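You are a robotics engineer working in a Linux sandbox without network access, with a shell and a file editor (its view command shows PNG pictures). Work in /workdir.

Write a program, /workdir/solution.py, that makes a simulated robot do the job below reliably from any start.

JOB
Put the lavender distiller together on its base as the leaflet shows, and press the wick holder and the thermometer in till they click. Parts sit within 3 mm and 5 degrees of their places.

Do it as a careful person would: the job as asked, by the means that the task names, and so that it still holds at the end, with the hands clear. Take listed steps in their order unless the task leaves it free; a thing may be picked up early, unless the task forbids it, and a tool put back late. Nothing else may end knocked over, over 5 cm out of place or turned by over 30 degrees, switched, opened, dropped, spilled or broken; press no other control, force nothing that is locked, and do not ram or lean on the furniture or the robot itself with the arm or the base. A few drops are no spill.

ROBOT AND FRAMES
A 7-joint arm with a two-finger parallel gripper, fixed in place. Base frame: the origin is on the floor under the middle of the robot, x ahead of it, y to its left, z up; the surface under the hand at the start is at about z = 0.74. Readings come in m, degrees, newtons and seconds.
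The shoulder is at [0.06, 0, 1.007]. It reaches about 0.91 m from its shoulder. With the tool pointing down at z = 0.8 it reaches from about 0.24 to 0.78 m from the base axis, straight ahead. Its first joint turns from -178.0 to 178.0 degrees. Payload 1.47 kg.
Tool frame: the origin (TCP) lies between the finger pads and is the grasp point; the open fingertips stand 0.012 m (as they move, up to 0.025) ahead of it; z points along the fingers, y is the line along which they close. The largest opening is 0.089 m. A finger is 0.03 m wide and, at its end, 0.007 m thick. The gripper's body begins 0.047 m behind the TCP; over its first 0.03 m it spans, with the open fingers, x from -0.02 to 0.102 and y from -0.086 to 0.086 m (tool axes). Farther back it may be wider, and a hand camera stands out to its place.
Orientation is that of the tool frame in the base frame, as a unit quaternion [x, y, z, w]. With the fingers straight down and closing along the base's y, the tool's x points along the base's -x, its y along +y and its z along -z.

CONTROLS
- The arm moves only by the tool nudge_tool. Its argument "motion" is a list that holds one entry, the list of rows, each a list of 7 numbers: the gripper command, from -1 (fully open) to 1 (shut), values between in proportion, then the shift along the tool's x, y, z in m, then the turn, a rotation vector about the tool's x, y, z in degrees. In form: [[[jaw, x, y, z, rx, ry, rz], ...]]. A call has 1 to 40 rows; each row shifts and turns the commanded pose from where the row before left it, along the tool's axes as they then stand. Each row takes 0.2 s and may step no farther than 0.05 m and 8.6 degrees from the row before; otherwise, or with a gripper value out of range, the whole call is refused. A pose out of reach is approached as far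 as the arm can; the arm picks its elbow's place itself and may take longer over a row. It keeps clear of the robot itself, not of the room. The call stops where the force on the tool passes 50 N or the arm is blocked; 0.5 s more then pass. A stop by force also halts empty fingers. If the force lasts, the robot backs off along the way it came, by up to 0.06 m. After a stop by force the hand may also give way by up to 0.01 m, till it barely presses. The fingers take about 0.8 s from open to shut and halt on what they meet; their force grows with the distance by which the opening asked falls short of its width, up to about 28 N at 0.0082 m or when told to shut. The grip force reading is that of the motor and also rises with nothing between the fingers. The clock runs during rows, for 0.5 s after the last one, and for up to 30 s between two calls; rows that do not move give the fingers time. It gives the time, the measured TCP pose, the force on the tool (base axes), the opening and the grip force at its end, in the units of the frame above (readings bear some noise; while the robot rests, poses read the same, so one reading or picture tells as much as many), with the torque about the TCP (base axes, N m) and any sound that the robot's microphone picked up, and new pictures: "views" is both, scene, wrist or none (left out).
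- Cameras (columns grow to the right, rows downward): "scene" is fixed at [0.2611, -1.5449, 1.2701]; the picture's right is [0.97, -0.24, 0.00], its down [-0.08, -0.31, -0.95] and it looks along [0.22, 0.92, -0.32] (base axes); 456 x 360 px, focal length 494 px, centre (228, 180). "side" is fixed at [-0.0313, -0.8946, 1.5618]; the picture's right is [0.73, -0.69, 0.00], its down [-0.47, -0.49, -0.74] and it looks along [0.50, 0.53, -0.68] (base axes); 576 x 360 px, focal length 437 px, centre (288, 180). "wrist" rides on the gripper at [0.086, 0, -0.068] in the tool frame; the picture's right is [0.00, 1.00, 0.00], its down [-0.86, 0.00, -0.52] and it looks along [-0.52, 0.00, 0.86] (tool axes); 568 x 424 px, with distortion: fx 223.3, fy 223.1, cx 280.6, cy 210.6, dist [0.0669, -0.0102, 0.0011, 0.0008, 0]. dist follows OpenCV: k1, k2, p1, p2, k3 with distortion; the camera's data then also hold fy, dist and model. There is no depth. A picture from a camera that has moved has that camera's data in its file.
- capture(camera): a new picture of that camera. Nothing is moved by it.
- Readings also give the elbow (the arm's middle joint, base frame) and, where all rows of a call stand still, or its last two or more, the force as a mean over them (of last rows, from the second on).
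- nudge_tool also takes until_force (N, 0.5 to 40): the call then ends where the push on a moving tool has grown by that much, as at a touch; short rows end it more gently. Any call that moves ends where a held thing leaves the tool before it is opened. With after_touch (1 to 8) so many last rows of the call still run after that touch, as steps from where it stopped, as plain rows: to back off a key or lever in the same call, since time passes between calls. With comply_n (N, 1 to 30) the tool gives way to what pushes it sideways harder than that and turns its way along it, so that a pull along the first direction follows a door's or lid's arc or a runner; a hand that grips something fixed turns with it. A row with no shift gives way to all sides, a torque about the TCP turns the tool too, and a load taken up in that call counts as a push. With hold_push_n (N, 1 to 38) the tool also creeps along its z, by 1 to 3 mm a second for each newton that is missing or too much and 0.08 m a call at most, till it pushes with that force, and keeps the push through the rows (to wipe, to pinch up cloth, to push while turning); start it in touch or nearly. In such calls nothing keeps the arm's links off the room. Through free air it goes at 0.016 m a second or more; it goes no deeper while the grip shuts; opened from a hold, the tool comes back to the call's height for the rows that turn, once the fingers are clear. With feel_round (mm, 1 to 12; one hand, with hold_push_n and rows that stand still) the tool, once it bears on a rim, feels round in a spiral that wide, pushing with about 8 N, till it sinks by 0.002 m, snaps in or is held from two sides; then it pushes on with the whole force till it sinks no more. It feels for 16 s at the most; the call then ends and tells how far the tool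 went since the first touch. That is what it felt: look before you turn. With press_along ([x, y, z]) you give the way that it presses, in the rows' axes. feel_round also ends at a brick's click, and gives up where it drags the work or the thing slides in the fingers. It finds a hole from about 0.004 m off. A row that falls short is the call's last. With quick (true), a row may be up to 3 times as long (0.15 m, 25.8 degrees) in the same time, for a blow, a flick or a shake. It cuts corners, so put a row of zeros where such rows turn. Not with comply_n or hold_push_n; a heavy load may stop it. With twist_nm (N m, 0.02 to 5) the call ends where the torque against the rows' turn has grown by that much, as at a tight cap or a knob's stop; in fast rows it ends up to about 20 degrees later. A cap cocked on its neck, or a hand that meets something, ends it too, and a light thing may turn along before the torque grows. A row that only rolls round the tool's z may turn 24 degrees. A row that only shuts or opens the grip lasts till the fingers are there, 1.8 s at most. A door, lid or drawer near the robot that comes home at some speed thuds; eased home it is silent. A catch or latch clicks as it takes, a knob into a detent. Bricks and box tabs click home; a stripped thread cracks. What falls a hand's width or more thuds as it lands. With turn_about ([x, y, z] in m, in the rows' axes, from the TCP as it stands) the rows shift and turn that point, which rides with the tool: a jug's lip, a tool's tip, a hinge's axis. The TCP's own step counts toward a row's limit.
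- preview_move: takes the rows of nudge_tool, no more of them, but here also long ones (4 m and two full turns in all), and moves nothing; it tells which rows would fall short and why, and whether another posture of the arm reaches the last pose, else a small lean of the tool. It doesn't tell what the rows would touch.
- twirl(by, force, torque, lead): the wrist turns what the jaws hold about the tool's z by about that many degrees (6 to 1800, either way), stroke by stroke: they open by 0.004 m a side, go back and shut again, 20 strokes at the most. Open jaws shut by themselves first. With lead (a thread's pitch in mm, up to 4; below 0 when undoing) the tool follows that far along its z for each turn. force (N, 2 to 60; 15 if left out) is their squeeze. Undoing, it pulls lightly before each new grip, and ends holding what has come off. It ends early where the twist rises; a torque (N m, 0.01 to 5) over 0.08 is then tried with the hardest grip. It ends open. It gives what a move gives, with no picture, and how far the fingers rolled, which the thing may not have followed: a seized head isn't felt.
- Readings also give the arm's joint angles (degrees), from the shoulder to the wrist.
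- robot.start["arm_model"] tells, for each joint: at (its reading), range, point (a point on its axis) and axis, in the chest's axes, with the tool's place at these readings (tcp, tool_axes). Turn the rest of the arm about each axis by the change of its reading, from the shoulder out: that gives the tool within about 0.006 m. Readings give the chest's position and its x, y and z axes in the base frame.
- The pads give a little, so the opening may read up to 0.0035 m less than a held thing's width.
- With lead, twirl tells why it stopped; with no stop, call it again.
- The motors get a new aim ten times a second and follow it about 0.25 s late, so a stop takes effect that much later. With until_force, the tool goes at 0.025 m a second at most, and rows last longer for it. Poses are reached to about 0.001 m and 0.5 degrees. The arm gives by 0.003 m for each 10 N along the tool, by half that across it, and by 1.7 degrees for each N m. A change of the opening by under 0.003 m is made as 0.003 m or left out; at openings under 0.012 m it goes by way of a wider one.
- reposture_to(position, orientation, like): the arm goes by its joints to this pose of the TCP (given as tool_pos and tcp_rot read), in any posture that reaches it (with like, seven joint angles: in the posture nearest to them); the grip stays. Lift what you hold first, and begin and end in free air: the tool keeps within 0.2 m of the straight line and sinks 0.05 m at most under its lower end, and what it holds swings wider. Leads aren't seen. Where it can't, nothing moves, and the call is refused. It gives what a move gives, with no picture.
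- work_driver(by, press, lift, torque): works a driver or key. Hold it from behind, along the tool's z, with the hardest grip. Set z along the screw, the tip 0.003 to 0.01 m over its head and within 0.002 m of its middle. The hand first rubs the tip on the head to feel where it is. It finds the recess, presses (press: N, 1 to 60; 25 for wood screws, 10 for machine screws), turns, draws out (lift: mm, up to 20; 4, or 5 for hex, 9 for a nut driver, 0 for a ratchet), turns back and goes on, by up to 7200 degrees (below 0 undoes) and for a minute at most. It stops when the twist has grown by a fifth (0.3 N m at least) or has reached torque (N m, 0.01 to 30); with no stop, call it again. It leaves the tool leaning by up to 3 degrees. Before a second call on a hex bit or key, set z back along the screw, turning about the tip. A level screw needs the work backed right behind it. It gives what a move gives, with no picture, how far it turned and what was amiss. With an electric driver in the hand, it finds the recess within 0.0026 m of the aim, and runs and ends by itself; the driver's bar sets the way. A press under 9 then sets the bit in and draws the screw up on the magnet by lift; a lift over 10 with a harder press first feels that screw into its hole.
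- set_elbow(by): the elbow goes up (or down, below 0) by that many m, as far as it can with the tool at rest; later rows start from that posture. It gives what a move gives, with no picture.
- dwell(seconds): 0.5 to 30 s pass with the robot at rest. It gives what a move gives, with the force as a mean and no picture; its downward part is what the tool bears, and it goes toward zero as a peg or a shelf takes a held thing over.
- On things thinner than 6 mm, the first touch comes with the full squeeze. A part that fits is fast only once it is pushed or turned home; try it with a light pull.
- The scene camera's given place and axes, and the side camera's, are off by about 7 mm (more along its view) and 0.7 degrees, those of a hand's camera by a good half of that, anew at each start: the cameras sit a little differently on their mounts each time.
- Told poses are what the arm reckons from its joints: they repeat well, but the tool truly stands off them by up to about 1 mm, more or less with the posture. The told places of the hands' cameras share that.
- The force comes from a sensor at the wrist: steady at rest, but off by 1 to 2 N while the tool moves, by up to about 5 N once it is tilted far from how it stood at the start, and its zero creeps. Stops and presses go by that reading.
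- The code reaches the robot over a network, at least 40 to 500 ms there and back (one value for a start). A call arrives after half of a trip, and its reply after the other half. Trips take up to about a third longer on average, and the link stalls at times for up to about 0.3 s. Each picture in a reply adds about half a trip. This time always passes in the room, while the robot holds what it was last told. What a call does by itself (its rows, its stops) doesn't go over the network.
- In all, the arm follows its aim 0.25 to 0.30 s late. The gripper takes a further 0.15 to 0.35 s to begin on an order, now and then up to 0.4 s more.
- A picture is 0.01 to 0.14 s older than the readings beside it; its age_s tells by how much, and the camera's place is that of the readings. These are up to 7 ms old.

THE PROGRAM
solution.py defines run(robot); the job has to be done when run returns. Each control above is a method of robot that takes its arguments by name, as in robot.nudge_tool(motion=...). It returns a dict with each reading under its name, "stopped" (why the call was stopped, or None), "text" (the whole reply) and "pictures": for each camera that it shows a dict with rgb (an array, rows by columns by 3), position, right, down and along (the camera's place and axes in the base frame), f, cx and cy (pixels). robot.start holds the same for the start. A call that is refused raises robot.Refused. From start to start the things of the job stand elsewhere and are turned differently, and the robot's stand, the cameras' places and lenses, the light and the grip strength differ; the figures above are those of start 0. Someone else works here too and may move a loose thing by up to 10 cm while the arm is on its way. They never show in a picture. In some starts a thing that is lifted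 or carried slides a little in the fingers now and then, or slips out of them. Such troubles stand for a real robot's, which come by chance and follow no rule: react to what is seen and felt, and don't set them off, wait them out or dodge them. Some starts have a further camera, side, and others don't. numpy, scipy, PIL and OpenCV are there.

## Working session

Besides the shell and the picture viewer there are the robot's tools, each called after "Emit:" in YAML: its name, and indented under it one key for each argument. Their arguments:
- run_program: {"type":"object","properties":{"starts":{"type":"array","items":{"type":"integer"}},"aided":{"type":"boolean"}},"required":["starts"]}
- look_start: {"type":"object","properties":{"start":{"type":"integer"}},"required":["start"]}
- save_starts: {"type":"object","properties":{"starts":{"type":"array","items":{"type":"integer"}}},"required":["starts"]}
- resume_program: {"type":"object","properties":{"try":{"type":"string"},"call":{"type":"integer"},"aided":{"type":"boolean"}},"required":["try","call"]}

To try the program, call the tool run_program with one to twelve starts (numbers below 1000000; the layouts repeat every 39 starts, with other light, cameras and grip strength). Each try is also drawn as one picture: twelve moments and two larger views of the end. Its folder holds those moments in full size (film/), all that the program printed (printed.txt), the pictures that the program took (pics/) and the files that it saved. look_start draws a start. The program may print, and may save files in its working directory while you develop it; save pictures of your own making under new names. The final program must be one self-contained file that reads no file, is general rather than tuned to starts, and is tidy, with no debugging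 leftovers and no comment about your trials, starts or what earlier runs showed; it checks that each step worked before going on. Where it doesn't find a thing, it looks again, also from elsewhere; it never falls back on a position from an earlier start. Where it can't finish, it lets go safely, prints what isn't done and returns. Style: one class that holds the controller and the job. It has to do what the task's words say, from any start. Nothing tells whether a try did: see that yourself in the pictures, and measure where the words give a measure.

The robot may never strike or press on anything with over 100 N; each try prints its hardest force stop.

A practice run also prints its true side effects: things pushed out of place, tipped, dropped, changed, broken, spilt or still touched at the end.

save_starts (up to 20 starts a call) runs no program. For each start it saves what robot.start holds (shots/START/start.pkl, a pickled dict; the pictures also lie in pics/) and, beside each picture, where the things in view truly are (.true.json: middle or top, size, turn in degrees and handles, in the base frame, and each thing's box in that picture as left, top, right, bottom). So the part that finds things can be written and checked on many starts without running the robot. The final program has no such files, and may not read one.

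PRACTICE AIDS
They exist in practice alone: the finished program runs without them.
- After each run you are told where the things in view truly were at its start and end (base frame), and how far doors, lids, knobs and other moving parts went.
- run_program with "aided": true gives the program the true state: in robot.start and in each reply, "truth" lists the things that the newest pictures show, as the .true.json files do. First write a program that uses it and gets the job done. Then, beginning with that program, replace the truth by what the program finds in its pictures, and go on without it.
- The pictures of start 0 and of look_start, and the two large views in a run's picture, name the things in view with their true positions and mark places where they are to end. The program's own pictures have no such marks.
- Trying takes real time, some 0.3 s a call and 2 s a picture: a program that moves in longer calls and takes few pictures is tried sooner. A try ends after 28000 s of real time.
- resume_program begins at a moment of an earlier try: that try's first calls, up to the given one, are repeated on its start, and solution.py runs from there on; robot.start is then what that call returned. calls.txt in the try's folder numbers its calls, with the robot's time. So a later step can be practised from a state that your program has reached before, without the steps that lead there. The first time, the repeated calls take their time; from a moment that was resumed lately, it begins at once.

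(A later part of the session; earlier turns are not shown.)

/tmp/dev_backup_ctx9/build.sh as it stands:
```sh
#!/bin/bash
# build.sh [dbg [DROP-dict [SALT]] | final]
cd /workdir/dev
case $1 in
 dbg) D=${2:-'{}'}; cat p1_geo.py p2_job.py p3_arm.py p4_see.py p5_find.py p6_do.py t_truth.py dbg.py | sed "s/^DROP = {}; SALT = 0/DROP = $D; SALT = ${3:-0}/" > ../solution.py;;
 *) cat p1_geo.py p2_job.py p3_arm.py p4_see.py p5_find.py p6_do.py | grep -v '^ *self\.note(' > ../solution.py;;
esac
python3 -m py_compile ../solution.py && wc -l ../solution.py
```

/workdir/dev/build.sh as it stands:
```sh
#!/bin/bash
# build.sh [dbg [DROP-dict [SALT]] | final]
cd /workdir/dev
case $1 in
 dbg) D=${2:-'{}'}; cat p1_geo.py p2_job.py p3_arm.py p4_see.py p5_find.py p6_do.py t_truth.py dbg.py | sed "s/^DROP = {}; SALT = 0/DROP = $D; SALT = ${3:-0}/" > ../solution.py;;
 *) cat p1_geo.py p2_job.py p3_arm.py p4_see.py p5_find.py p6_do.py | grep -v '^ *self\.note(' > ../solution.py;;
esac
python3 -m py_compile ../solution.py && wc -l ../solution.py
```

```bash
cd /workdir/dev; export OMP_NUM_THREADS=1; ./build.sh final; python3 t_lint.py; awk 'length>120' ../solution.py | head; grep -n "note\b\|truth\|pickle\|open(" ../solution.py | head; sed -n 1,460p ../solution.py
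```

```text
1909 ../solution.py
unused run
"""Assembles the lavender distiller on its base, in the order of the leaflet."""

from contextlib import suppress
from functools import lru_cache, partial
from itertools import product
from types import SimpleNamespace

import cv2
import numpy as np
from numpy.linalg import inv, norm
from scipy.spatial import ConvexHull, cKDTree
from scipy.spatial.transform import Rotation

MM = 0.001
TABLE = 0.74
OPEN = 0.089
HEADROOM = 0.118
MAST = np.array([-0.103, 0.169])
UP = np.array([0.0, 0.0, 1.0])
DOWN = np.diag([-1.0, 1.0, -1.0, 1.0])


# ---------------------------------------------------------------- poses

def unit(v):
    return v / np.maximum(norm(v, axis=-1, keepdims=True), 1e-12)


def pose(position=(0, 0, 0), axes=np.eye(3)):
    T = np.eye(4)
    T[:3, :3], T[:3, 3] = axes, position
    return T


def turn(axis, degrees):
    return pose(axes=Rotation.from_euler(axis, degrees, degrees=True).as_matrix())


def shifted(T, shift):
    T = np.array(T)
    T[..., :3, 3] += shift
    return T


def raised(T, height):
    return shifted(T, np.multiply.outer(height, UP))


def apply(T, points):
    return points @ T[:3, :3].T + T[:3, 3]


def swung(T, pivot, shift, rotvec):
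    """T turned about the point pivot, then shifted."""
    R = Rotation.from_rotvec(rotvec).as_matrix()
    return pose(pivot + shift - R @ pivot, R) @ T


def angle(a, b):
    return np.degrees(np.arctan2(norm(np.cross(a, b)), a @ b))


def heading(v):
    return np.degrees(np.arctan2(v[..., 1], v[..., 0]))


def polar(radius, degrees, z=0.0):
    return np.array([radius * np.cos(np.radians(degrees)), radius * np.sin(np.radians(degrees)), z])


def spaced(a, b, step):
    """Midpoints of equal pieces of at most about step between a and b."""
    n = max(1, round(norm(np.subtract(b, a)) / step))
    return np.add(a, np.multiply.outer((np.arange(n) + 0.5) / n, np.subtract(b, a)))


# ---------------------------------------------------------------- solids (given in mm)

# The shades that each material shows: three tints, relative to the table's, and the spread of each.
SHADES = {
    'table': [(0, 0, 0, .025, .02, .12), (-.03, -.02, -.45, .04, .03, .3)],
    'wood': [(.41, -.19, -.43, .03, .05, .15), (.43, -.36, -.77, .05, .14, .25)],
    'slate': [(.13, .18, -.56, .03, .03, .2), (.06, .15, -1.03, .1, .08, .4)],
    'copper': [(.48, -.25, -.39, .15, .12, .3), (.68, -1.05, -1.25, .2, .22, .25), (.68, -.6, -.6, .12, .18, .3),
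               (1.15, -.55, -1.5, .2, .3, .35)],
    'brass': [(.27, -.33, -.3, .09, .13, .33), (.5, -1.15, -1.12, .16, .28, .25), (.4, -.69, -.35, .06, .18, .3)],
    'iron': [(-.05, -.08, -1.4, .17, .11, .35), (.19, .08, -1, .08, .06, .25)],
    'steel': [(.14, .05, -.33, .05, .035, .3), (.16, .13, .02, .04, .05, .18), (.04, .02, -.35, .04, .03, .3)],
    'white': [(.19, .09, .11, .04, .03, .25)],
    'violet': [(.26, .45, -.35, .06, .12, .3), (.12, .17, -.15, .05, .06, .2)],
    'glass': [(.08, .08, -.05, .03, .04, .15)],
}
MATERIALS = list(SHADES)


def lathe(profile, at=(0, 0, 0), sharp=np.inf):
    """A turned solid. The profile runs from below over the outside to the top: 'material r,z r,z ...'.

    Its edges show in pictures up to the distance sharp.
    """
    points, stuff, current = [], [], None
    for word in profile.split():
        if word in MATERIALS:
            current = MATERIALS.index(word)
        else:
            points.append([float(x) * MM for x in word.split(',')])
            stuff.append(current)
    return SimpleNamespace(kind='lathe', points=np.array(points), stuff=np.array(stuff[1:]),
                           frame=pose(np.multiply(at, MM)), sharp=sharp * MM)


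def block(material, low, high, lean=0):
    return SimpleNamespace(kind='block', points=np.array([low, high]) * MM,
                           stuff=np.array([MATERIALS.index(material)]), frame=turn('y', lean), sharp=np.inf)


def tube(material, radius, *path):
    """A round bar along a path, kept as a chain of balls."""
    path = np.array(path) * MM
    chain = np.vstack([spaced(a, b, 0.7 * radius * MM) for a, b in zip(path, path[1:])])
    return SimpleNamespace(kind='tube', points=chain, radius=radius * MM,
                           stuff=np.array([MATERIALS.index(material)]), frame=np.eye(4), sharp=np.inf)


def thirds(radius, x=0):
    return [polar(radius, a) + [x, 0, 0] for a in (90, 210, 330)]


def legs(radius, x, low, high):
    return [tube('iron', 3, p + UP * (low + 2), p + UP * high) for p in thirds(radius, x)]


SHAPES = {
    'leaflet': [block('white', (0, -211, 0), (3, 211, 305), lean=30), block('white', (3, -211, 0), (165, 211, 2))],
    'base': [block('wood', (-144.5, -74.5, 0), (144.5, 74.5, 15.5)),
             lathe('iron 39.6,64.7 49.7,64.7 49.7,71.7 39.6,71.7 39.6,64.7', (-75, 0, 0)),
             lathe('brass 26.8,15.8 26.8,20.4 23.8,20.4 23.8,15.8', (-75, 0, 0)),
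             lathe('brass 23,15.8 23,20.8 19.6,20.8 19.6,15.8', (75, 0, 0)),
             *[lathe('brass 8.4,15.8 8.4,27.8 5.1,27.8 5.1,15.8', p) for p in thirds(43, 75)],
             *legs(44.7, -75, 16, 65)],
    'rack': [block('slate', (-107.2, -19.8, 0), (107.2, 19.8, 20))],
    'cradle': [block('slate', (-92.8, -15.6, 0), (92.8, 15.6, 6)), block('slate', (-88, -13, 6), (-62, 13, 78)),
               block('slate', (62, -13, 6), (88, 13, 18))],
    'burner': [lathe('brass 0,0 21.6,0 21.6,16 9,20.3 9,28.9 5.8,28.9 5.8,18.5 0,18.5')],
    'flask': [lathe('violet 18,8.5 18,25.4'), lathe('glass 0,0 17.7,0 17.7,30 9,42 9,56 0,56', sharp=170)],
    'wick holder': [lathe('steel 0,0 4.7,0 4.7,8.3 9,8.3 9,17.6 2.9,17.6 2.9,23 0,23')],
    'funnel': [lathe('steel 0,0 4.1,0 4.1,11 8,11 17,24 17,31.2 15.3,31.2 15.3,26 7,14 0,14')],
    'pot': [lathe('copper 0,0 36,0 36,4 48.9,11 56.5,23 55.2,39.5 53,51 41.4,61.6 27.6,69 27.6,73 '
                  'brass 27.6,85 25,85 25,73 copper 19.5,73 19.5,66 0,5')],
    'stand': [lathe('iron 35.8,92 47.6,92 47.6,101.9 35.8,101.9 35.8,92'), *legs(42.8, 0, 0, 93)],
    'sieve': [lathe('steel 0,0 23.8,0 23.8,2.3 5.2,2.3 5.2,21 0,21')],
    'bucket': [lathe('copper 0,0 34.5,0 34.5,5 41.6,5 41.6,77.6 39,77.6 39,5.5 5,5.5 5,0'),
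               lathe('brass 41.6,15 42.4,17 41.6,19', sharp=0),
               lathe('brass 41.6,68.5 42.4,70.5 41.6,72.5', sharp=0)],
    'column': [lathe('brass 15,0 23.3,0 23.3,8.5 27.6,8.5 27.6,12.3 copper 25.5,12.3 25.5,56 28,56 28,59.8 '
                     'brass 28,71.9 25.1,71.9 25.1,59 copper 20.3,59 20.3,12 15,12')],
    'worm': [lathe('copper 0,0 3.5,0 3.5,18 brass 13.2,18 13.2,21.2 0,21.2'),
             lathe('copper 4.4,74 4.4,98 brass 10.3,98 10.3,115 7.9,115 7.9,101 0,101'),
             tube('copper', 3.2, *[polar(23.9, 134 + 36 * (z - 50), z) for z in np.arange(30, 73, 0.25)])],
    'basket': [lathe('violet 0,0 18.3,0 18.3,36.5 steel 23.6,36.5 23.6,38.4 18.9,38.4 violet 5.2,38.4 '
                     'steel 5.2,55.9 0,55.9')],
    'lid': [lathe('brass 11.2,0 37.3,0 37.3,5.5 42.9,5.5 42.9,8.8 16,8.8 16,21.7 11.2,21.7 11.2,0')],
    'helmet': [lathe('brass 0,0 23.2,0 23.2,8.7 27.5,8.7 27.5,12.6 copper 26.2,12.6 34.4,21.2 38.2,27 34.9,40.5 '
                     '25.5,46.8 10.4,53 brass 10.4,69.7 8,69.7 8,56 0,56')],
    'swan neck': [tube('copper', 4.8, (-75, 0, 84), (-74.5, 0, 90), (-70, 0, 97.5), (-63, 0, 101), (-34, 0, 101),
                       (-28, 0, 98), (67, 0, 51.5), (73, 0, 46.5), (75, 0, 40), (75, 0, 35)),
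                  lathe('brass 0,60 4.8,60 4.8,84', (-75, 0, 0)), lathe('brass 0,0 4.8,0 4.8,35', (75, 0, 0)),
                  lathe('brass 0,65.5 6.9,65.5 6.9,90 4.4,90 4.4,79 0,79', (25.5, 0, 0))],
    'thermometer': [lathe('steel 0,0 3.6,0 3.6,10 copper 6.2,10 6.2,16.3 white 6.2,51.5 0,51.5')],
}


def hit(solid, origin, rays):
    """For rays from one origin, in the solid's frame: the parameter of the first hit and its material."""
    with np.errstate(all='ignore'):
        if solid.kind == 'block':
            a, b = (solid.points[:, None] - origin) / rays
            enter, leave = np.minimum(a, b).max(1), np.maximum(a, b).min(1)
            t = np.where((enter <= leave) & (enter > 0), enter, np.inf)[:, None]
        elif solid.kind == 'tube':
            balls, length = solid.points - origin, norm(rays, axis=1)[:, None]
            along = rays @ balls.T / length
            t = (along - np.sqrt(solid.radius ** 2 - (balls ** 2).sum(1) + along ** 2)) / length
            t = np.where(t > 0, t, np.inf).min(1, keepdims=True)
        else:
            (r, z), (dr, dz) = solid.points[:-1].T, np.diff(solid.points, axis=0).T
            dz = np.where(np.abs(dz) < 2e-5, 2e-5, dz)
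            r0, r1 = r + dr / dz * (origin[2] - z), dr / dz * rays[:, 2:]
            a = (rays[:, :2] ** 2).sum(1)[:, None] - r1 ** 2
            b = (rays[:, :2] @ origin[:2])[:, None] - r0 * r1
            root = np.sqrt(b * b - a * (origin[:2] @ origin[:2] - r0 ** 2))
            t = np.full(a.shape, np.inf)
            for s in ((-b - root) / a, (-b + root) / a):
                share = (origin[2] + s * rays[:, 2:] - z) / dz
                t = np.where((share >= 0) & (share <= 1) & (s > 0) & (s < t), s, t)
    return t.min(1), solid.stuff[t.argmin(1)]


def cast(solids, T, origin, rays):
    """First hits of rays on a thing that stands at T, and their materials. Glass counts as far behind all else."""
    first, stuff = np.full(len(rays), np.inf), np.zeros(len(rays), int)
    for solid in solids:
        back = inv(T @ solid.frame)
        t, material = hit(solid, apply(back, origin), rays @ back[:3, :3].T)
        t += 100 * (material == MATERIALS.index('glass'))
        first, stuff = np.minimum(t, first), np.where(t < first, material, stuff)
    return first, stuff


def outline(solid, eye, step):
    """Points, tangents and normals of the creases and contours that a solid shows to the eye."""
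    points, pieces = solid.points, []
    if solid.kind == 'tube':
        along = unit(np.gradient(points, axis=0))
        side = unit(np.cross(along, points - eye))
        pieces = [(points + s * solid.radius * side, along, s * side) for s in (-1, 1)]
    elif solid.kind == 'block':
        for k, axis in enumerate(np.eye(3)):
            for signs in ((-1, -1), (-1, 1), (1, -1), (1, 1)):
                out = np.roll((0, *signs), k)
                start = np.where(out > 0, points[1], points[0])
                line = spaced(start, start + axis * (points[1] - points[0]), 2 * step)
                pieces.append((line, axis + 0 * line, unit(out) + 0 * line))
    else:
        faces = unit(np.diff(points, axis=0)[:, ::-1] * [1, -1])
        distance, bearing = max(norm(eye[:2]), 1e-9), np.arctan2(eye[1], eye[0])
        for k, (r, z) in enumerate(points):
            a, b = max(k - 1, 0), min(k, len(faces) - 1)
            phi = np.linspace(0, 2 * np.pi, int(2 * np.pi * r / step), endpoint=False)
            front = [faces[j, 0] * (distance * np.cos(phi - bearing) - r) + faces[j, 1] * (eye[2] - z) > 0
                     for j in (a, b)]
            crease = a == b or faces[a] @ faces[b] < 0.8 or solid.stuff[a] != solid.stuff[b]
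            phi = phi[(front[0] | front[1]) if crease else (front[0] ^ front[1])]
            radial, out = np.column_stack([np.cos(phi), np.sin(phi), 0 * phi]), unit(faces[a] + faces[b])
            pieces.append((radial * r + UP * z, np.cross(UP, radial), radial * out[0] + UP * out[1]))
        for a, b, (nr, nz) in zip(points, points[1:], faces):
            cosine = (a[0] - nz / nr * (eye[2] - a[1])) / distance if nr > 1e-3 else 1
            if abs(cosine) < 1:
                for sign in (-1, 1):
                    plane = np.array([polar(1, np.degrees(bearing + sign * np.arccos(cosine))), UP])
                    line = spaced(a, b, step) @ plane
                    pieces.append((line, unit(b - a) @ plane + 0 * line, [nr, nz] @ plane + 0 * line))
    return [np.vstack(column) for column in zip(*pieces)]


def skin(solid, step):
    """Points on a solid's surface, in its thing's frame, and their materials."""
    points, pieces = solid.points, []
    if solid.kind == 'tube':
        along = unit(np.gradient(points, axis=0))
        side = unit(np.cross(along, [0.05, 1, 0]))
        ring = [points + solid.radius * (np.cos(a) * side + np.sin(a) * np.cross(along, side))
                for a in np.arange(8) * np.pi / 4]
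        pieces = [(np.stack(ring, 1)[::max(1, int(step / solid.radius))].reshape(-1, 3), solid.stuff[0])]
    elif solid.kind == 'block':
        ticks = [np.linspace(a, b, 2 + int((b - a) / step)) for a, b in points.T]
        grid = np.stack(np.meshgrid(*ticks), -1).reshape(-1, 3)
        pieces = [(grid[((grid == points[0]) | (grid == points[1])).any(1)], solid.stuff[0])]
    else:
        for a, b, stuff in zip(points, points[1:], solid.stuff):
            for r, z in np.linspace(a, b, 2 + int(norm(b - a) / step)):
                phi = np.linspace(0, 2 * np.pi, 1 + int(2 * np.pi * r / step), endpoint=False)
                pieces.append((np.column_stack([r * np.cos(phi), r * np.sin(phi), z + 0 * phi]), stuff))
    return (apply(solid.frame, np.vstack([p for p, _ in pieces])),
            np.concatenate([np.full(len(p), stuff) for p, stuff in pieces]))


@lru_cache(None)
def cloud(name, step=0.003):
    return np.vstack([skin(solid, step)[0] for solid in SHAPES[name]])


@lru_cache(None)
def samples(name):
    """Some points spread at random over the lower part of a thing, and their materials."""
    points, stuff = [np.concatenate(column) for column in zip(*[skin(solid, 0.003) for solid in SHAPES[name]])]
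    chosen = np.random.default_rng(0).permutation(np.flatnonzero(points[:, 2] < HEADROOM))[:150]
    return points[chosen], stuff[chosen]


@lru_cache(None)
def middle(name):
    return (cloud(name).min(0) + cloud(name).max(0)) / 2


@lru_cache(None)
def extent(name):
    return norm(cloud(name) - middle(name), axis=1).max()


def grounded(name, T):
    """The pose T, shifted so that the thing has its middle over the origin and its lowest point at no height."""
    return shifted(T, [*-apply(T, middle(name))[:2], -apply(T, cloud(name))[:, 2].min()])


@lru_cache(None)
def rests(name):
    """The ways in which a part can lie on a flat top, upright first."""
    points = cloud(name)
    section = np.column_stack([norm(points[:, :2], axis=1), points[:, 2]])
    section = np.vstack([section, section * [-1, 1]])
    hull, weight, tilts = ConvexHull(section), np.array([0, points[:, 2].mean()]), {0}
    for (i, j), (nr, nz, _) in zip(hull.simplices, hull.equations):
        edge, tilt = section[j] - section[i], abs(round(np.degrees(np.arctan2(nr, -nz))))
        if tilt > 20 and (nr > 0 or tilt == 180) and -0.1 < (weight - section[i]) @ edge / (edge @ edge) < 1.1:
            tilts.add(tilt)
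    ways = {'stand': [np.eye(4), turn('y', 77) @ turn('z', -30), turn('y', 180)],
            'swan neck': [np.eye(4), turn('x', 88), turn('x', -88)]}.get(name, [turn('y', a) for a in sorted(tilts)])
    return [grounded(name, T) for T in ways]


# ---------------------------------------------------------------- the hand (tool frame)

def tip(width):
    """How far the fingertips stand ahead of the TCP at an opening."""
    return np.sqrt(0.055 ** 2 - (width / 2 - 0.009) ** 2) - 0.030


def finger_boxes(inner, outer):
    """Boxes (low and high corner) that the fingers sweep between two openings."""
    front, back, y0, y1 = max(tip(inner), tip(outer)), min(tip(inner), tip(outer)), inner / 2, outer / 2
    right = np.array([[[-0.015, y0, back - 0.018], [0.015, y1 + 0.007, front]],
                      [[-0.015, y0, back - 0.040], [0.015, y1 + 0.012, front - 0.017]],
                      [[-0.016, y0 + 0.002, back - 0.074], [0.016, y1 + 0.036, front - 0.045]]])
    return np.concatenate([right, np.sort(right * [1, -1, 1], axis=1)])


def body_boxes(width):
    side = width / 2 + 0.042
    return np.array([[[-0.021, -side, -0.100], [0.021, side, -0.047]],
                     [[-0.042, -0.052, -0.290], [0.042, 0.052, -0.077]],
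                     [[-0.061, -0.022, -0.137], [-0.035, 0.022, -0.095]],
                     [[0.020, -0.025, -0.125], [0.104, 0.025, -0.047]]])


@lru_cache(None)
def hand_points(inner, outer):
    """Points on the hand while its fingers move between two openings."""
    boxes = [(box, 0.006) for box in finger_boxes(inner, outer)] + [(box, 0.012) for box in body_boxes(outer)]
    return np.vstack([skin(block('iron', *box / MM), spacing)[0] for box, spacing in boxes])


def corners(boxes):
    pick = np.array(np.meshgrid(*[(0, 1)] * 3)).reshape(3, -1).T
    return np.where(pick, boxes[:, None, 1], boxes[:, None, 0])


def box_gap(boxes, points):
    """Least signed distance between any of the boxes and any of the points near them."""
    points = points[((points > boxes[:, 0].min(0) - 0.003) & (points < boxes[:, 1].max(0) + 0.003)).all(1)]
    out = np.abs(points[:, None] - boxes.mean(1)) - (boxes[:, 1] - boxes[:, 0]) / 2
    return (norm(np.maximum(out, 0), axis=2) + np.minimum(out.max(2), 0)).min(initial=0.003)


# ---------------------------------------------------------------- pictures

def project(lens, points):
    """Pixels of points in the camera's frame; far outside the picture for points that it cannot show."""
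    depth = np.maximum(points[..., 2], 1e-4)
    x, y = np.clip(points[..., 0] / depth, -1.7, 1.7), np.clip(points[..., 1] / depth, -1.4, 1.4)
    k1, k2, p1, p2, k3 = lens.dist
    r = x * x + y * y
    gain = 1 + r * (k1 + r * (k2 + r * k3))
    return np.stack([lens.f[0] * (x * gain + 2 * p1 * x * y + p2 * (r + 2 * x * x)) + lens.centre[0],
                     lens.f[1] * (y * gain + p1 * (r + 2 * y * y) + 2 * p2 * x * y) + lens.centre[1]], -1)


def make_lens(picture):
    f, centre = (picture['f'], picture.get('fy', picture['f'])), (picture['cx'], picture['cy'])
    dist = [float(k) for k in picture.get('dist', np.zeros(5))]
    rows, columns = picture['rgb'].shape[:2]
    pixels = np.stack(np.meshgrid(np.arange(columns), np.arange(rows)), -1).astype(float)
    matrix = np.array([[f[0], 0, centre[0]], [0, f[1], centre[1]], [0, 0, 1]])
    flat = cv2.undistortPoints(pixels.reshape(-1, 1, 2), matrix, np.array(dist)).reshape(rows, columns, 2)
    return SimpleNamespace(f=f, centre=centre, dist=dist, size=np.array([columns, rows]),
                           rays=np.dstack([flat, np.ones((rows, columns))]))


def camera_pose(picture):
    axes = np.column_stack([picture['right'], picture['down'], picture['along']])
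    return pose(picture['position'], Rotation.from_matrix(axes).as_matrix())


def cover(lens, point_sets, margin):
    """Mask of the pixels that convex bodies cover, each given by points in the camera's frame."""
    mask = np.zeros(lens.size[::-1], np.uint8)
    for points in point_sets:
        if (points[:, 2] > 0.01).any():
            pixels = project(lens, points[points[:, 2] > 0.01])
            cv2.fillConvexPoly(mask, cv2.convexHull(np.round(pixels).astype(np.int32)), 1)
    return grown(mask, margin)


def pixel_index(lens, pixels):
    """Rows and columns for looking pixels up; those outside the picture fall on its border."""
    cells = np.clip(pixels + 0.5, 0, lens.size - 1).astype(int)
    return cells[..., 1], cells[..., 0]


def tints(rgb):
    """Per pixel: log red over green, log blue over green, and log brightness."""
    logs = np.log(cv2.GaussianBlur(rgb.astype(np.float32), (0, 0), 0.6) + 12)
    return np.dstack([logs[..., 0] - logs[..., 1], logs[..., 2] - logs[..., 1], logs.mean(2)])


def greenish(tint):
    red, blue, light = np.moveaxis(tint, 2, 0)
    return (red < -0.04) & (blue < 0.08) & (red + blue < -0.19) & (light > 4.0)


def green_span(lens, tint):
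    """Mask of the pixels that the green in a picture spans, with straight borders."""
    green = lens.rays[cv2.morphologyEx(np.uint8(greenish(tint)), cv2.MORPH_OPEN, np.ones((5, 5))) > 0]
    span = np.full(tint.shape[:2], len(green) > 0)
    for border in ConvexHull(green[:, :2]).equations if len(green) else ():
        span &= lens.rays @ border < 0
    return span


def beliefs(tint):
    """Per pixel and material: the log of how likely the pixel shows it, kept off zero."""
    tint = tint.reshape(-1, 3)
    density = np.array([np.mean([np.exp(-0.5 * (((tint - shade[:3]) / shade[3:]) ** 2).sum(1)) / shade[3:].prod()
                                 for shade in np.float32(shades)], 0) for shades in SHADES.values()]).T
    return np.log(density / (density.sum(1, keepdims=True) + 0.5) + 0.03)


def clearance(mask):
    """The distance of each pixel from the nearest one of the mask."""
    return cv2.distanceTransform(np.uint8(~mask), cv2.DIST_L2, 5)


def grown(mask, margin):
    return cv2.dilate(mask.astype(np.uint8), np.ones((2 * margin + 1,) * 2, np.uint8)) > 0


def find_edges(image, pixels, normals, reach):
    """Offset along each normal to the likeliest edge within reach pixels, and a weight for its strength."""
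    steps = np.arange(-reach - 1, reach + 1.01, 0.5)
    profile = 0
    for side in (-1, 0, 1):
        at = ((pixels + side * normals[:, ::-1] * [1, -1])[:, None] + steps[:, None] * normals[:, None]).astype('f4')
        profile = profile + cv2.remap(image, at[..., 0], at[..., 1], cv2.INTER_CUBIC,
                                      borderMode=cv2.BORDER_REPLICATE) / 3
    slope, steps = norm(profile[:, 2:] - profile[:, :-2], axis=2), steps[2:-2]
    before, at, after = slope[:, :-2], slope[:, 1:-1], slope[:, 2:]
    merit = ((at >= before) & (at > after)) * np.minimum(at, 3) * np.exp(-0.5 * (steps / (0.6 * reach)) ** 2)
    best = np.arange(len(merit)), merit.argmax(1)
    bend = np.minimum(before[best] - 2 * at[best] + after[best], -1e-6)
    offset = steps[best[1]] + np.clip(0.25 * (before[best] - after[best]) / bend, -0.5, 0.5)
    return offset, (merit[best] > 0) * np.clip((at[best] - 0.3) / 1.2, 0, 1)


# ---------------------------------------------------------------- the job (mm, in the base's frame)

def step(x, z, rims, *guides, click=None):
    """A part's place, the heights above it at which the part may catch on a rim, and the openings that guide it.

    A guide is another part, a point of that part, and the point of this part that belongs over it.
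    """
```

```bash
cd /workdir/dev; sed -n 460,1000p ../solution.py
```

```text
    """
    return SimpleNamespace(place=pose(np.array([x, 0, z]) * MM), rims=np.multiply(rims, MM), click=click,
                           guides=[(on, np.multiply(at, MM), np.multiply(own, MM)) for on, at, own in guides])


def onto(name, x=0, z=0):
    return name, (x, 0, z), (0, 0, 0)


def snap_fit(pushes, face, gap):
    """The pushes (N) that a part takes while held, and the face and the gap for the fingertips to press it by."""
    return SimpleNamespace(pushes=pushes, face=face * MM, gap=gap * MM)


STEPS = {
    'burner': step(-75, 16, [5], onto('base', x=-75)),
    'flask': step(75, 16, [5], onto('base', x=75)),
    'wick holder': step(-75, 37, [8.5], onto('burner', z=29), click=snap_fit((), 17.6, 10)),
    'funnel': step(75, 60, [11], onto('flask', z=56)),
    'pot': step(-75, 66, [6], onto('base', x=-75)),
    'stand': step(75, 16, [12], onto('base', x=75)),
    'sieve': step(-75, 138.7, [12], onto('pot', z=85)),
    'bucket': step(75, 112, [5], onto('stand', z=102)),
    'column': step(-75, 142, [9], onto('pot', z=85)),
    'worm': step(75, 99, [18], onto('bucket', z=8)),
    'basket': step(-75, 166, [12, 50], onto('column', z=72)),
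    'lid': step(75, 184.3, [5.5, 30], onto('worm', z=115)),
    'helmet': step(-75, 205.2, [9], onto('column', z=72)),
    'swan neck': step(0, 200.2, [14], ('helmet', (0, 0, 70), (-75, 0, 0)), ('worm', (0, 0, 115), (75, 0, 0))),
    'thermometer': step(25.5, 280.5, [10], onto('swan neck', x=25.5, z=90), click=snap_fit((18, 26), 51.5, 0)),
}
FIXTURES = ('leaflet', 'base', 'rack', 'cradle')
SMALL = ('flask', 'funnel', 'sieve', 'wick holder', 'thermometer')
TINY = ('wick holder',)
IN_HOLDER = {'thermometer': 10 * MM, 'swan neck': 6 * MM}
SYMMETRY = {'stand': 3, 'swan neck': 1, 'base': 1, 'rack': 2, 'cradle': 1, 'leaflet': 1}
BY_WALL = ('stand', 'bucket')
TOP_HEAVY = ('worm', 'funnel', 'thermometer', 'swan neck')
TOPPLING = {'funnel': 95, 'sieve': 50, 'lid': 77}
TAKING, SNUG, LEAVING = 0.014, 0.007, 0.006
STRIDES = np.array([40, 40, 45, 45, 60, 60, 100])
FEELING = [polar(r * MM, 360 * k / n + 10 * r) for r, n in ((0, 1), (1.2, 6), (2.4, 9), (3.8, 12)) for k in range(n)]
SPINS = np.array([turn('z', a) for a in range(0, 360, 15)])


@lru_cache(None)
def stances(name):
    """The poses in which a thing may be found around the origin, in groups that differ by a turn of under 180."""
    ways, groups = [grounded(name, np.eye(4))] if name in FIXTURES else rests(name), []
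    on_rack = [raised(ways[1], SHAPES['rack'][0].points[1, 2])] if name == 'thermometer' else []
    leaning = [grounded(name, turn('y', tilt) @ turn('z', roll))
               for tilt, roll in product((32, 58, 88, 100, 118, 142), range(0, 120, 30)) if name == 'stand']
    for T in (raised(ways[0], IN_HOLDER.get(name, 0)), *ways[1:], *on_rack, *leaning):
        span = 360 / SYMMETRY.get(name, 360) if abs(T[2, 2]) > 0.99 else 360
        turns = np.arange(0, span, min(np.degrees(0.008 / extent(name)), 20))
        groups += np.array_split(np.array([turn('z', a) @ T for a in turns]), 1 + (span > 180))
    return groups


def zone(width, low, high, frame=np.eye(4), pitches=(-90, *range(-72, 73, 8), 90), cost=0.0, rolls=False, extra=()):
    """A stretch of a part that the fingers may take: its width, and its ends along the z of its frame.

    A style of holding it is the tool's pitch, and how far aside and how deep the stretch lies between the pads.
    """
    anchor = max((low + high) / 2, high - 9)
    frame = frame @ pose(UP * anchor * MM)
    return SimpleNamespace(width=width * MM, line=(np.arange(low, high, 0.5) - anchor) * MM, cost=cost, firm=True,
                           styles=[*product(pitches, (0, -4, 4, -7, 7, -10, 10), (2.5, 4, 6, 9, 12, 18)), *extra],
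                           frames=frame @ SPINS if rolls else SPINS @ frame)


def belly(width, low, high):
    """Grips from any side on a wide stretch of a part, for when it has fallen over."""
    return SimpleNamespace(width=width * MM, line=spaced(low - high, high - low, 1) / 2 * MM, cost=2.5, firm=True,
                           styles=list(product(range(-180, 180, 15), (0, -8, 8), (4, 11))),
                           frames=SPINS @ pose(UP * (low + high) / 2 * MM))


def underside(width, low, high):
    """Grips on a stretch from below, for when the part lies upside down."""
    return zone(width, -high, -low, turn('x', 180), cost=2.5)


def leg(radius, low, high):
    """Grips on any of three legs. The part swings in such a grip, so it can only be laid down from there."""
    stretch = belly(6, low, high)
    stretch.firm = False
    stretch.frames = np.array([turn('z', a) @ pose(polar(radius, 0, (low + high) / 2) * MM) @ spin
                               for a in (90, 210, 330) for spin in SPINS[::3]])
    return stretch


def faces(inner, outer, low, high):
    """Grips on a ring by its two faces, between its three legs."""
    stretch = zone(high - low, inner, outer, pose(UP * (low + high) / 2 * MM) @ turn('x', 90), [0], cost=3)
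    stretch.styles = [style for style in stretch.styles if style[1] == 0]
    stretch.frames = np.array([turn('z', a + b) @ stretch.frames[0]
                               for a in (0, 120, 240) for b in np.linspace(-27, 27, 8)])
    return stretch


def wall(inner, outer, low, high):
    """Grips across the rim of a hollow part. The inner finger bears with both its edges, evenly about the axis."""
    for side, pitch, under in product((-1, 1), range(-40, 41, 8), (6, 12, 18)):
        cos, sin, _ = polar(1, abs(pitch))
        front, back = -max(under - (high - low), 0) * sin / cos, -(under * sin + 30) / cos
        width = outer - np.sqrt(inner ** 2 - ((front - back) / 2) ** 2)
        ahead, below = (front + back) / 2 + 15 * cos, min((high - low) / 2, 9) - under - 15 * sin
        style = pitch, -np.sign(pitch) * (ahead * cos - below * sin), -(ahead * sin + below * cos)
        if under + 30 * sin < 34 * cos:
            yield zone(width, low, high, pose((0, side * (outer - width / 2) * MM, 0)), (), extra=[style])


def slantwise(name, slant):
    """A grip right across a lying part, with the fingers closing at a slant to its section."""
    frame = turn('x', slant) @ turn('y', 90)
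    points = apply(inv(frame), cloud(name))
    a, b = [points[np.abs(points[:, 1] - end(points[:, 1])) < 0.0002].mean(0) for end in (np.min, np.max)]
    stretch = zone((b - a)[1] / MM, -3, 3, frame @ pose((a + b) / 2 * [1, 1, 0]), range(-24, 25, 12), cost=2)
    stretch.styles = [style for style in stretch.styles if abs(style[1]) < 8]
    return stretch


ZONES = {
    'burner': [zone(18, 21, 29), belly(43.2, 0, 16)],
    'flask': [zone(18, 43, 56), belly(35.6, 0, 30)],
    'wick holder': [zone(18, 8.3, 17.6, extra=[(68, -2.3, 2.2), (-22, -7.5, 3.8)]), belly(18, 8.3, 17.6),
                    *[slantwise('wick holder', slant) for slant in (-68, -48, -27, 27, 48, 68, 90)]],
    'funnel': [zone(34, 24, 31.2), belly(34, 24, 31.2), underside(8.2, 0, 11)],
    'pot': [zone(55.2, 70, 85), belly(55.2, 70, 85)],
    'stand': [*wall(35.1, 47.6, 92, 102), faces(35.8, 47.6, 92, 102), leg(42.8, 45, 85)],
    'sieve': [zone(12, 3, 21), belly(47.6, -1, 3.3)],
    'bucket': [*wall(39, 41.9, 30, 77.6), zone(77.6, 20, 34.5, pose(UP * 38.8 * MM) @ turn('x', 90), [0], cost=3),
               belly(84.4, 10, 26)],
    'column': [zone(56, 56, 72), belly(55.2, 6, 14)],
    'worm': [zone(20.6, 98, 115, pitches=(*range(-24, 73, 8), 90)), zone(54.2, 32, 62, pitches=[-90, -70, 70, 90]),
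             zone(20.6, 98, 115, pitches=(-90, *range(-72, -24, 8)), cost=2.5)],
    'basket': [zone(12, 39, 56), belly(36.6, 0, 30)],
    'lid': [zone(32, 9, 21.7), belly(85.8, 5, 9.3)],
    'helmet': [zone(20.8, 53, 69.7), belly(76, 24, 31)],
    'swan neck': [zone(9.6, -14, 9, pose((-5 * MM, 0, 86.7 * MM)) @ turn('y', -64), range(-144, 145, 8), rolls=True)],
    'thermometer': [zone(12.4, 22, 51.5)],
}


@lru_cache(None)
def grasps(name):
    """All ways to hold a part. Each has the tool's pose in the part's frame for every spin about the axis."""
    found = []
    for stretch in ZONES[name]:
        fingers = finger_boxes(stretch.width + 0.003, stretch.width + 0.012)
        for pitch, aside, deep in np.multiply(stretch.styles, (1, MM, MM)):
            x, z = aside + stretch.line * np.sin(np.radians(pitch)), deep + stretch.line * np.cos(np.radians(pitch))
            z = z[(np.abs(x) < 0.014) & (z > 0.0007)]
            tools = stretch.frames @ turn('y', -pitch) @ DOWN @ pose((-aside, 0, deep - tip(stretch.width)))
            if len(z) >= 8 and box_gap(fingers[[0, 1, 3, 4]], apply(inv(tools[0]), cloud(name))) > 0.0009:
                cost = stretch.cost + 16 / min(len(z), 32) + (aside / 0.012) ** 2 + 0.005 / z.max()
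                found.append(SimpleNamespace(cost=cost, tools=tools, width=stretch.width, depth=z.max(),
                                             firm=stretch.firm))
    return found


def lean_cost(name, tools, opening, slack=0):
    """The cost of the tools' lean. The fingers should close about level, except on the swan neck's tube."""
    lean, slope = np.degrees(np.arccos(np.clip(-tools[:, 2, 2], -1, 1))), np.abs(tools[:, 2, 1])
    lowest = tools[:, 2, 3] + tools[:, 2, 2] * tip(opening) - np.abs(tools[:, 2, :2]) @ [0.015, opening / 2 + 0.007]
    steepest, price = {'wick holder': (0.14, 1), 'swan neck': (1, 1)}.get(name, (0.55, 12))
    fit = (slope <= steepest + 0.08 * slack) & (lean < 75 + 8 * slack) & (lowest > TABLE - 0.003 - 0.002 * slack)
    return np.where(fit, (lean / 30) ** 2 + price * slope ** 2, np.inf)


def gate(name, T, tool, opening):
    """The pose from which the hand slides in to a grip along its fingers, where the part bars the way from above."""
    fingers, points = finger_boxes(opening, opening), apply(T, cloud(name))
    least = min(box_gap(fingers, apply(inv(tool), points)) - 0.001, 0.002)
    for back in np.arange(0, 0.07, 0.015):
        entry = tool @ pose(UP * -back)
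        if all(box_gap(fingers, apply(inv(raised(entry, h)), points)) > least for h in np.arange(0, 0.1, 0.005)):
            return entry @ pose(UP * -0.01 * (back > 0))
    return entry


# ---------------------------------------------------------------- heights above the floor, seen from above

CELL, CORNER, CELLS = 0.002, np.array([-0.4, -1.15]), np.array([760, 1150])
VOXEL = np.array([0.004, 0.004, 0.008])


def cells(points, size=1):
    index = np.clip(((points[..., :2] - CORNER) / (CELL * size)).astype(int), 0, CELLS // size - 1)
    return index[..., 0], index[..., 1]


def disc(radius):
    return cv2.getStructuringElement(cv2.MORPH_ELLIPSE, (2 * radius + 1,) * 2)


def height_maps(points, lowest=TABLE):
    """The tops of the points, widened by what fingers, hand and arm each have to keep from them."""
    top = np.full(CELLS, lowest, np.float32)
    np.maximum.at(top, cells(points), points[:, 2])
    near = cv2.dilate(top, disc(7))
    return SimpleNamespace(points=points, tight=cv2.dilate(top, np.ones((3, 3))), near=near,
                           loose=np.maximum(cv2.dilate(near, disc(6)), TABLE + HEADROOM),
                           arm=cv2.dilate(near, np.ones((41, 41))))


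def depth_in(heights, poses, points):
    """For each pose: how far each of the points lies under the heights."""
    depths = np.empty((len(poses), len(points)), 'f4')
    for k in range(0, len(poses), 32):
        world = np.swapaxes(poses[k:k + 32, :3, :3] @ points.T + poses[k:k + 32, :3, 3:], 1, 2)
        depths[k:k + 32] = heights[cells(world)] - world[..., 2]
    return depths


def table_top(pictures):
    """The cells, five times as coarse, that the green table covers within the arm's reach."""
    points = np.stack([*np.meshgrid(*map(np.arange, CELLS // 5), indexing='ij'), np.zeros(CELLS // 5)], -1)
    points, votes = (points + 0.5) * 5 * CELL * [1, 1, 0] + [*CORNER, TABLE], 0
    for picture in pictures:
        lens, vote = make_lens(picture), np.where(greenish(tints(picture['rgb'])), 3, -2)
        vote[[0, -1]] = vote[:, [0, -1]] = 0
        votes = votes + vote[pixel_index(lens, project(lens, apply(inv(camera_pose(picture)), points)))]
    green = cv2.morphologyEx(np.uint8((votes > 0) & (norm(points[..., :2], axis=2) < 1.2)), cv2.MORPH_OPEN, disc(1))
    patches, top = cv2.findContours(green, cv2.RETR_EXTERNAL, cv2.CHAIN_APPROX_SIMPLE)[0], np.zeros_like(green)
    if patches:
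        cv2.fillConvexPoly(top, cv2.convexHull(max(patches, key=cv2.contourArea)), 1)
    return top > 0


class Trouble(Exception):
    """A step did not work out, and may be tried again."""


class Lost(Exception):
    """The job cannot go on."""


class Distiller:
    """Controls the robot and puts the distiller together."""

    def __init__(self, robot):
        self.robot, self.state = robot, dict(robot.start)
        model, chest = self.state['arm_model'], pose(self.state['chest position'], np.array(self.state['chest axes']).T)
        self.zero, self.limits = np.array(model['at']), np.array(model['range'])
        self.pivots, self.axes = apply(chest, np.array(model['point'])), unit(model['axis'] @ chest[:3, :3].T)
        self.flange = chest @ pose(model['tcp'], np.array(model['tool_axes']).T)
        self.lens, self.eye, self.crispness = make_lens(self.state['pictures']['wrist']), np.eye(4), []
        self.mount = inv(self.tool) @ camera_pose(self.state['pictures']['wrist'])
        self.aim, self.opening, self.heard = self.tool, OPEN, ''
        self.at, self.missed, self.examined, self.done, self.shaken = {}, {}, set(), {}, False
        self.load = self.grasp = self.held = self.taken = self.origin = self.hemmed = None
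        self.failed, self.barred, self.doubted = [], [], {name: [] for name in SHAPES}
        self.ground, self.table_tint = table_top(self.state['pictures'].values()), np.array([-0.2, -0.13, 5.1])
        self.maps = height_maps(np.zeros((1, 3)), TABLE + 0.26)

    # ------------------------------------------------------------ the arm's model

    @property
    def slack(self):
        """Plans keep a reserve to all limits. It may be spent once a part is held, never quite as was planned."""
        return int(self.load is not None)

    def forward(self, postures):
        """Tool poses, joint points and joint axes for rows of joint angles."""
        T, points, axes = np.tile(np.eye(4), (len(postures), 1, 1)), [], []
        for pivot, axis, angles in zip(self.pivots, self.axes, np.radians(postures - self.zero).T):
            points.append(T[:, :3, :3] @ pivot + T[:, :3, 3])
            axes.append(T[:, :3, :3] @ axis)
            R = Rotation.from_rotvec(np.outer(angles, axis)).as_matrix()
            T[:, :3, 3], T[:, :3, :3] = points[-1] - T[:, :3, :3] @ R @ pivot, T[:, :3, :3] @ R
        return T @ self.flange, np.stack(points, 1), np.stack(axes, 1)

    def inverse(self, tools, seeds=None):
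        """Postures for tool poses, elbow up or near the seeds, and which of them the arm can take with ease."""
        if seeds is None:
            bearing = heading(tools[:, :3, 3] - 0.2 * tools[:, :3, 2] - self.pivots[0])
< truncated lines 279-295 >
...seeds is None:
            q = (q + 180) % 360 - 180
        good = np.minimum(q - self.limits[:, 0], self.limits[:, 1] - q).min(1) > 10 - 5 * self.slack
        good &= (q[:, 3] > 46 - 11 * self.slack) & (q[:, 0] < heading(MAST - self.pivots[0, :2]) - 31 + self.slack)
        good[busy] = False
        return q, good

    def arm_clear(self, postures):
        """Which postures keep forearm and wrist off the things, and the hand off the robot's column and mast."""
        tools, points, axes = self.forward(postures)
        balls = points[:, 4, None] - np.linspace(0, 0.34, 8)[:, None] * axes[:, 4, None]
        hand = np.swapaxes(tools[:, :3, :3] @ corners(body_boxes(OPEN)).reshape(-1, 3).T + tools[:, :3, 3:], 1, 2)
        clear = (balls[..., 2] - 0.07 + 0.008 * self.slack > self.maps.arm[cells(balls)]).all(1)
        shadow = np.concatenate([hand, balls[:, :1]], 1)[..., :2]
        for post, gap in ((self.pivots[0, :2], 0.13), (MAST, 0.09)):
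            clear &= norm(shadow - post, axis=2).min(1) > gap - 0.008 * self.slack
        for barred in self.barred:
            clear &= np.abs(postures - barred)[:, :6].max(1) > 12
        return clear

    # ------------------------------------------------------------ moving

    @property
    def tool(self):
        return pose(self.state['tool_pos'], Rotation.from_quat(self.state['tcp_rot']).as_matrix())

    @property
    def posture(self):
        return np.array(self.state['joint angles'])

    def call(self, control, **arguments):
        """Runs a control and tells whether it ran to its end."""
        try:
            reply = getattr(self.robot, control)(**arguments)
        except self.robot.Refused as refusal:
            reply = {'stopped': f'{control} was refused: {refusal}'}
        self.state.update(reply)
        self.heard += str(reply.get('heard', ''))
        if reply['stopped']:
            self.aim = self.tool
        if self.load and self.state['gripper_width'] < max(self.grasp.width - 0.008, 0.001):
            name, self.load = self.load, None
            self.lose(name, self.tool[:3, 3])
            self.shaken = any(norm((self.tool - self.at[other])[:2, 3]) < 0.19 for other in self.done)
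            raise Trouble(f'the {name} slipped out of the fingers')
        return not reply['stopped']

    def glide(self, *legs, **options):
        """Moves the tool in straight legs, each a pose and a length of step. Tells whether nothing stopped it."""
        start, rows, jaw = self.aim, [], 1 - 2 * self.opening / OPEN
        for target, stride in legs:
            way, start, self.aim = inv(self.aim) @ target, self.aim, target
            spin = Rotation.from_matrix(way[:3, :3]).as_rotvec(degrees=True)
            n = min(int(max(norm(way[:3, 3]) / stride, norm(spin) / 5)) + 1, 40 // len(legs))
            shifts = Rotation.from_rotvec(np.outer(np.arange(n) / -n, spin), degrees=True).apply(way[:3, 3])
            rows += [[float(x) for x in (jaw, *shift / n, *spin / n)] for shift in shifts]
        if self.call('nudge_tool', motion=[rows], **options):
            return True
        line = unit((target - start)[:3, 3])
        on_line = shifted(target, line * ((self.tool - target)[:3, 3] @ line))
        if norm((on_line - self.tool)[:3]) < 0.02 and norm((on_line - self.tool)[:3, 3]) < 0.0015:
            self.aim = on_line
        return False

    def set_fingers(self, opening):
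        self.opening = min(opening, OPEN)
        self.glide((self.aim, 1))

    def carried(self):
        """Points on the hand and on what it holds, in the tool's frame."""
        hand = hand_points(*[round(self.grasp.width if self.load else self.opening, 3)] * 2)
        return np.vstack([hand, apply(self.held, cloud(self.load, 0.008))]) if self.load else hand

    def update_maps(self, without=None):
        """Maps the things. The next part, while it is not known for sure, may also be stuck over its place."""
        things = [apply(T, cloud(name)) for name, T in self.at.items() if name != without]
        for name in self.left()[:1]:
            if self.done and 'base' in self.at and name not in (*self.examined, without, self.load):
                things.append(apply(raised(self.goal(name), 0.03), cloud(name)))
        self.maps = height_maps(np.vstack([np.zeros((1, 3))] + things))

    def rise(self):
        """Goes straight up, as far as the arm can, until hand and load are above everything near them."""
        lift = depth_in(self.maps.loose, self.aim[None], self.carried()).max() + 0.012
        if lift > 0.008:
            self.glide((raised(self.aim, min(lift, 0.02)), 0.005), (raised(self.aim, lift), 0.02))

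    def above(self, posture, lift):
        """A posture that holds the tool higher, drawn in toward the robot as far as that takes."""
        tool = self.forward(posture[None])[0][0]
        inward = polar(-1, heading(tool[:3, 3] - self.pivots[0]))
        shifts = np.outer([0, 0.03, 0.06, 0.1, 0.15, 0.22], inward) + UP * lift
        q, good = self.inverse(shifted([tool] * len(shifts), shifts), [posture] * len(shifts))
        return q[good.argmax()] if good.any() else posture

    def route(self, end):
        """Postures that lead to the posture end without coming near anything, or None."""
        start, points = self.posture, self.carried()
        for first, last in sorted(product((0, 0.05, 0.11, 0.18, 0.26), repeat=2), key=sum):
            corners_ = [start, self.above(start, first), self.above(end, last), end]
            path = np.vstack([spaced(a, b, 2.0) for a, b in zip(corners_, corners_[1:])])
            depth = depth_in(self.maps.loose, self.forward(path)[0], points).max(1)
            if (depth <= max(depth[0], depth[-1], -0.005) + 0.003).all() and self.arm_clear(path)[3:].all():
                pieces = [np.linspace(a, b, 1 + int(np.ceil((np.abs(b - a) / STRIDES).max() - 0.02)))[1:]
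                          for a, b in zip(corners_, corners_[1:])]
                return np.vstack(pieces)[:-1]
        return None

    def swing(self, target, posture):
        """Takes the arm to a posture near by: by its joints or, if that is refused, along the tool's path there."""
        if self.call('reposture_to', position=target[:3, 3].tolist(), like=posture.tolist(),
                     orientation=Rotation.from_matrix(target[:3, :3]).as_quat().tolist()):
            self.aim = target
            return
        if 'refused' in self.state['stopped']:
            way = self.forward(np.linspace(self.posture, posture, 6)[1:-1])[0]
            self.glide(*[(T, 0.02) for T in (*way, target)], until_force=12)
            if norm((self.tool - target)[:3] * [1, 1, 1, 10]) < 0.06:
                return
            self.aim = self.tool
        if np.abs(posture - self.posture)[:6].max() > 12:
            self.barred.append(posture)
        raise Trouble(f'the arm did not get through: {self.state["stopped"]}')

    def travel(self, target, posture):
        """Takes the tool through free air to a pose, and plans anew where the arm strays from its postures."""
        self.rise()
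        way, steps = self.route(posture), 0
        while way is not None and len(way) and steps < 24:
            self.swing(self.forward(way[:1])[0][0], way[0])
            way, steps = way[1:] if np.abs(self.posture - way[0]).max() < 45 else self.route(posture), steps + 1
        if way is None or len(way):
            raise Trouble('there is no free way for the arm')
        self.swing(target, posture)

    # ------------------------------------------------------------ planning

    def stance(self, name, tools, width, play, load, margin=0.0003, back=0):
        """For tool poses at which a part is taken or left: cost (infinite if unfit), and pose and posture above.

        With back, the hand comes down that far short of a pose and goes on along its fingers, under any overhang.
        """
        hand = hand_points(width, width + play)
        cost = lean_cost(name, tools, width + play, self.slack)
        perches, postures = tools @ pose(UP * -back), np.zeros((len(tools), 7))
        wrists = tools[:, :3, 3] - 0.247 * tools[:, :3, 2]
        k = np.flatnonzero((cost < np.inf) & (norm(wrists - self.pivots[0], axis=1) < 0.712 + 0.01 * self.slack))
        for points in (hand[::23], hand):
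            k = k[depth_in(self.maps.tight, perches[k], points).max(1) < -margin]
        if back:
            swept = np.vstack([finger_boxes(width, width + play), body_boxes(width + play)]) - [UP * back, 0 * UP]
            k = k[np.array([box_gap(swept, apply(inv(T), self.maps.points)) for T in tools[k]]) > 0.0015]
        fit = np.zeros(len(tools), bool)
        if len(k):
            lift = depth_in(self.maps.loose, perches[k], np.vstack([hand, load])).max(1)
            perches[k] = raised(perches[k], np.maximum(lift + 0.012, 0.03))
            low, fit[k] = self.inverse(tools[k])
            postures[k], good = self.inverse(perches[k], low)
            fit[k] &= good & self.arm_clear(low) & self.arm_clear(postures[k])
            fit[k] &= np.abs(postures[k] - low).max(1) < 50 + 15 * self.slack
            crowded = (depth_in(self.maps.near, tools[k], hand) > -0.004).sum(1)
            strain = (low[:, 6] / 200) ** 2 + (low[:, 4] / 130) ** 2 + np.exp((46 - postures[k, 3]) / 6)
            cost[k] += np.sqrt(crowded) / 15 + strain + (np.minimum(low[:, 5], postures[k, 5]) < 8)
            for failed in self.failed:
                cost[k] += 1.5 * (norm((tools[k] - failed)[:, :3] * [1, 1, 1, 20], axis=(1, 2)) < 0.9)
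        return np.where(fit, cost, np.inf), perches, postures

    def match(self, name, sources, targets, taking=TAKING, back=0):
        """The easiest way to take a part from one of the poses sources to one of the poses targets, or None."""
        period, best, least = 24 // SYMMETRY.get(name, 24), None, np.inf
        usable = [g for g in grasps(name) if len(sources) and len(targets) and (g.firm or targets[0, 2, 2] < 0.9)]
        bounds = [g.cost + sum(lean_cost(name, ends[0] @ g.tools, g.width + LEAVING).min()
                               for ends in (sources, targets)) for g in usable]
        for bound, grasp in sorted(zip(bounds, usable), key=lambda pair: pair[0]):
            if bound >= least - (0.5 if best else 0):
                break
            own, ends = apply(inv(grasp.tools[0]), cloud(name, 0.008)), {}
            sides = [('take', sources, taking, back), ('leave', targets, LEAVING, 0)]
            for side, poses, play, short in sorted(sides, key=lambda side: len(side[1])):
                tools = (poses[:, None] @ grasp.tools).reshape(-1, 4, 4)
                ends[side] = tools, *self.stance(name, tools, grasp.width, play, own, back=short)
                if ends[side][1].min() == np.inf:
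                    break
            else:
                tools, costs, perches, postures = ends['take']
                onward = ends['leave'][1].reshape(-1, period).min(0)
                total = grasp.cost + (costs.reshape(-1, period) + onward).ravel()
                k = total.argmin()
                if total[k] < least:
                    least = total[k]
                    best = SimpleNamespace(grasp=grasp, source=sources[k // 24], hold=grasp.tools[k % 24], back=back,
                                           perch=perches[k], posture=postures[k], opening=grasp.width + taking,
                                           sources=sources[total.reshape(-1, 24).min(1) < least + 4], targets=targets)
        return best

    def spots(self, name, rest, turns, shun=None):
        """Poses for a part in the given rest on free patches of the table, well away from the point shun."""
        points = np.array([polar(r, a, TABLE) for r in np.arange(0.3, 0.64, 0.02) for a in range(-120, 121, 3)])
        points += self.pivots[0] * [1, 1, 0]
        usable = (clearance(~self.ground)[cells(points, 5)] > 8) & (shun is None or norm(points - shun, axis=1) > 0.22)
        room, chosen = clearance(self.maps.tight > TABLE + 0.002)[cells(points)] * CELL * usable, []
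        radius = norm(apply(rest, cloud(name))[:, :2], axis=1).max()
        needed = np.clip(room.max() - 0.02, radius + 0.005, radius + 0.035)
        for k in np.argsort(-room):
            if room[k] > needed and len(chosen) < 24 and all(norm(points[k] - p) > 0.055 for p in chosen):
                chosen.append(points[k])
        poses = [pose(p) @ turn('z', 360 * k / turns) @ rest for p in chosen for k in range(turns)]
        return np.reshape(poses, (-1, 4, 4))

    def sturdy(self, name, move):
        """Those of a move's sources from which it also works if the part lies turned a little."""
        own, costs = apply(inv(move.hold), cloud(name, 0.008)), 0
        for swing in np.radians((-7, 7)):
            tools = np.vstack([swung(T, T[:3, 3], 0, UP * swing) @ move.grasp.tools for T in move.sources])
            costs = costs + self.stance(name, tools, move.grasp.width, TAKING, own)[0].reshape(-1, 24).min(1)
        return move.sources[costs <= costs.min() + 3]

    def stages(self, name, tilt):
        """Sets of poses that bring a part with some tilt nearer to its place, the best first."""
        yield self.goal(name)[None]
        brink = [grounded(name, turn('y', TOPPLING[name]))] if name in TOPPLING else []
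        for rest in sorted(rests(name) + brink, key=lambda T: -T[2, 2]):
            upright = rest[2, 2] > 0.99
            if angle(rest[:3, 2], UP) < tilt - 30 and (name not in TOP_HEAVY if upright else tilt > 100):
                yield self.spots(name, rest, 1 if upright else 12)

    def plan(self, name, shun=None, back=0):
        """The next move for a part: toward its place, else to a free patch from which it can go on, else None.

        With shun, the part is only to be moved away from that point.
        """
        self.update_maps(without=name)
        here, move = self.at[name][None], None
        tilt = angle(here[0, :3, 2], UP)
        cradle = [raised(self.at[k], IN_HOLDER[name])[None] for k in self.at if (k, name) == ('cradle', 'swan neck')]
        stages, rest = [*self.stages(name, tilt), *(cradle if tilt > 30 else ())], grounded(name, here[0])
        for targets, play in product(stages if shun is None else cradle, (TAKING, SNUG)):
            move = move or self.match(name, here, targets, play, back)
        for targets in stages if tilt > 30 or name not in TOP_HEAVY or shun is not None else ():
            later = None if move else self.match(name, self.spots(name, rest, 12, shun), targets)
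            for sources, play in product((self.sturdy(name, later), later.sources) if later else (), (TAKING, SNUG)):
                move = move or self.match(name, here, sources, play, back)
        if move:
            move.final = move.targets is stages[0]
        elif not back and norm((here[0] - self.at['base'])[:2, 3]) < 0.22:
            return self.plan(name, shun, 0.07)
        return move
```

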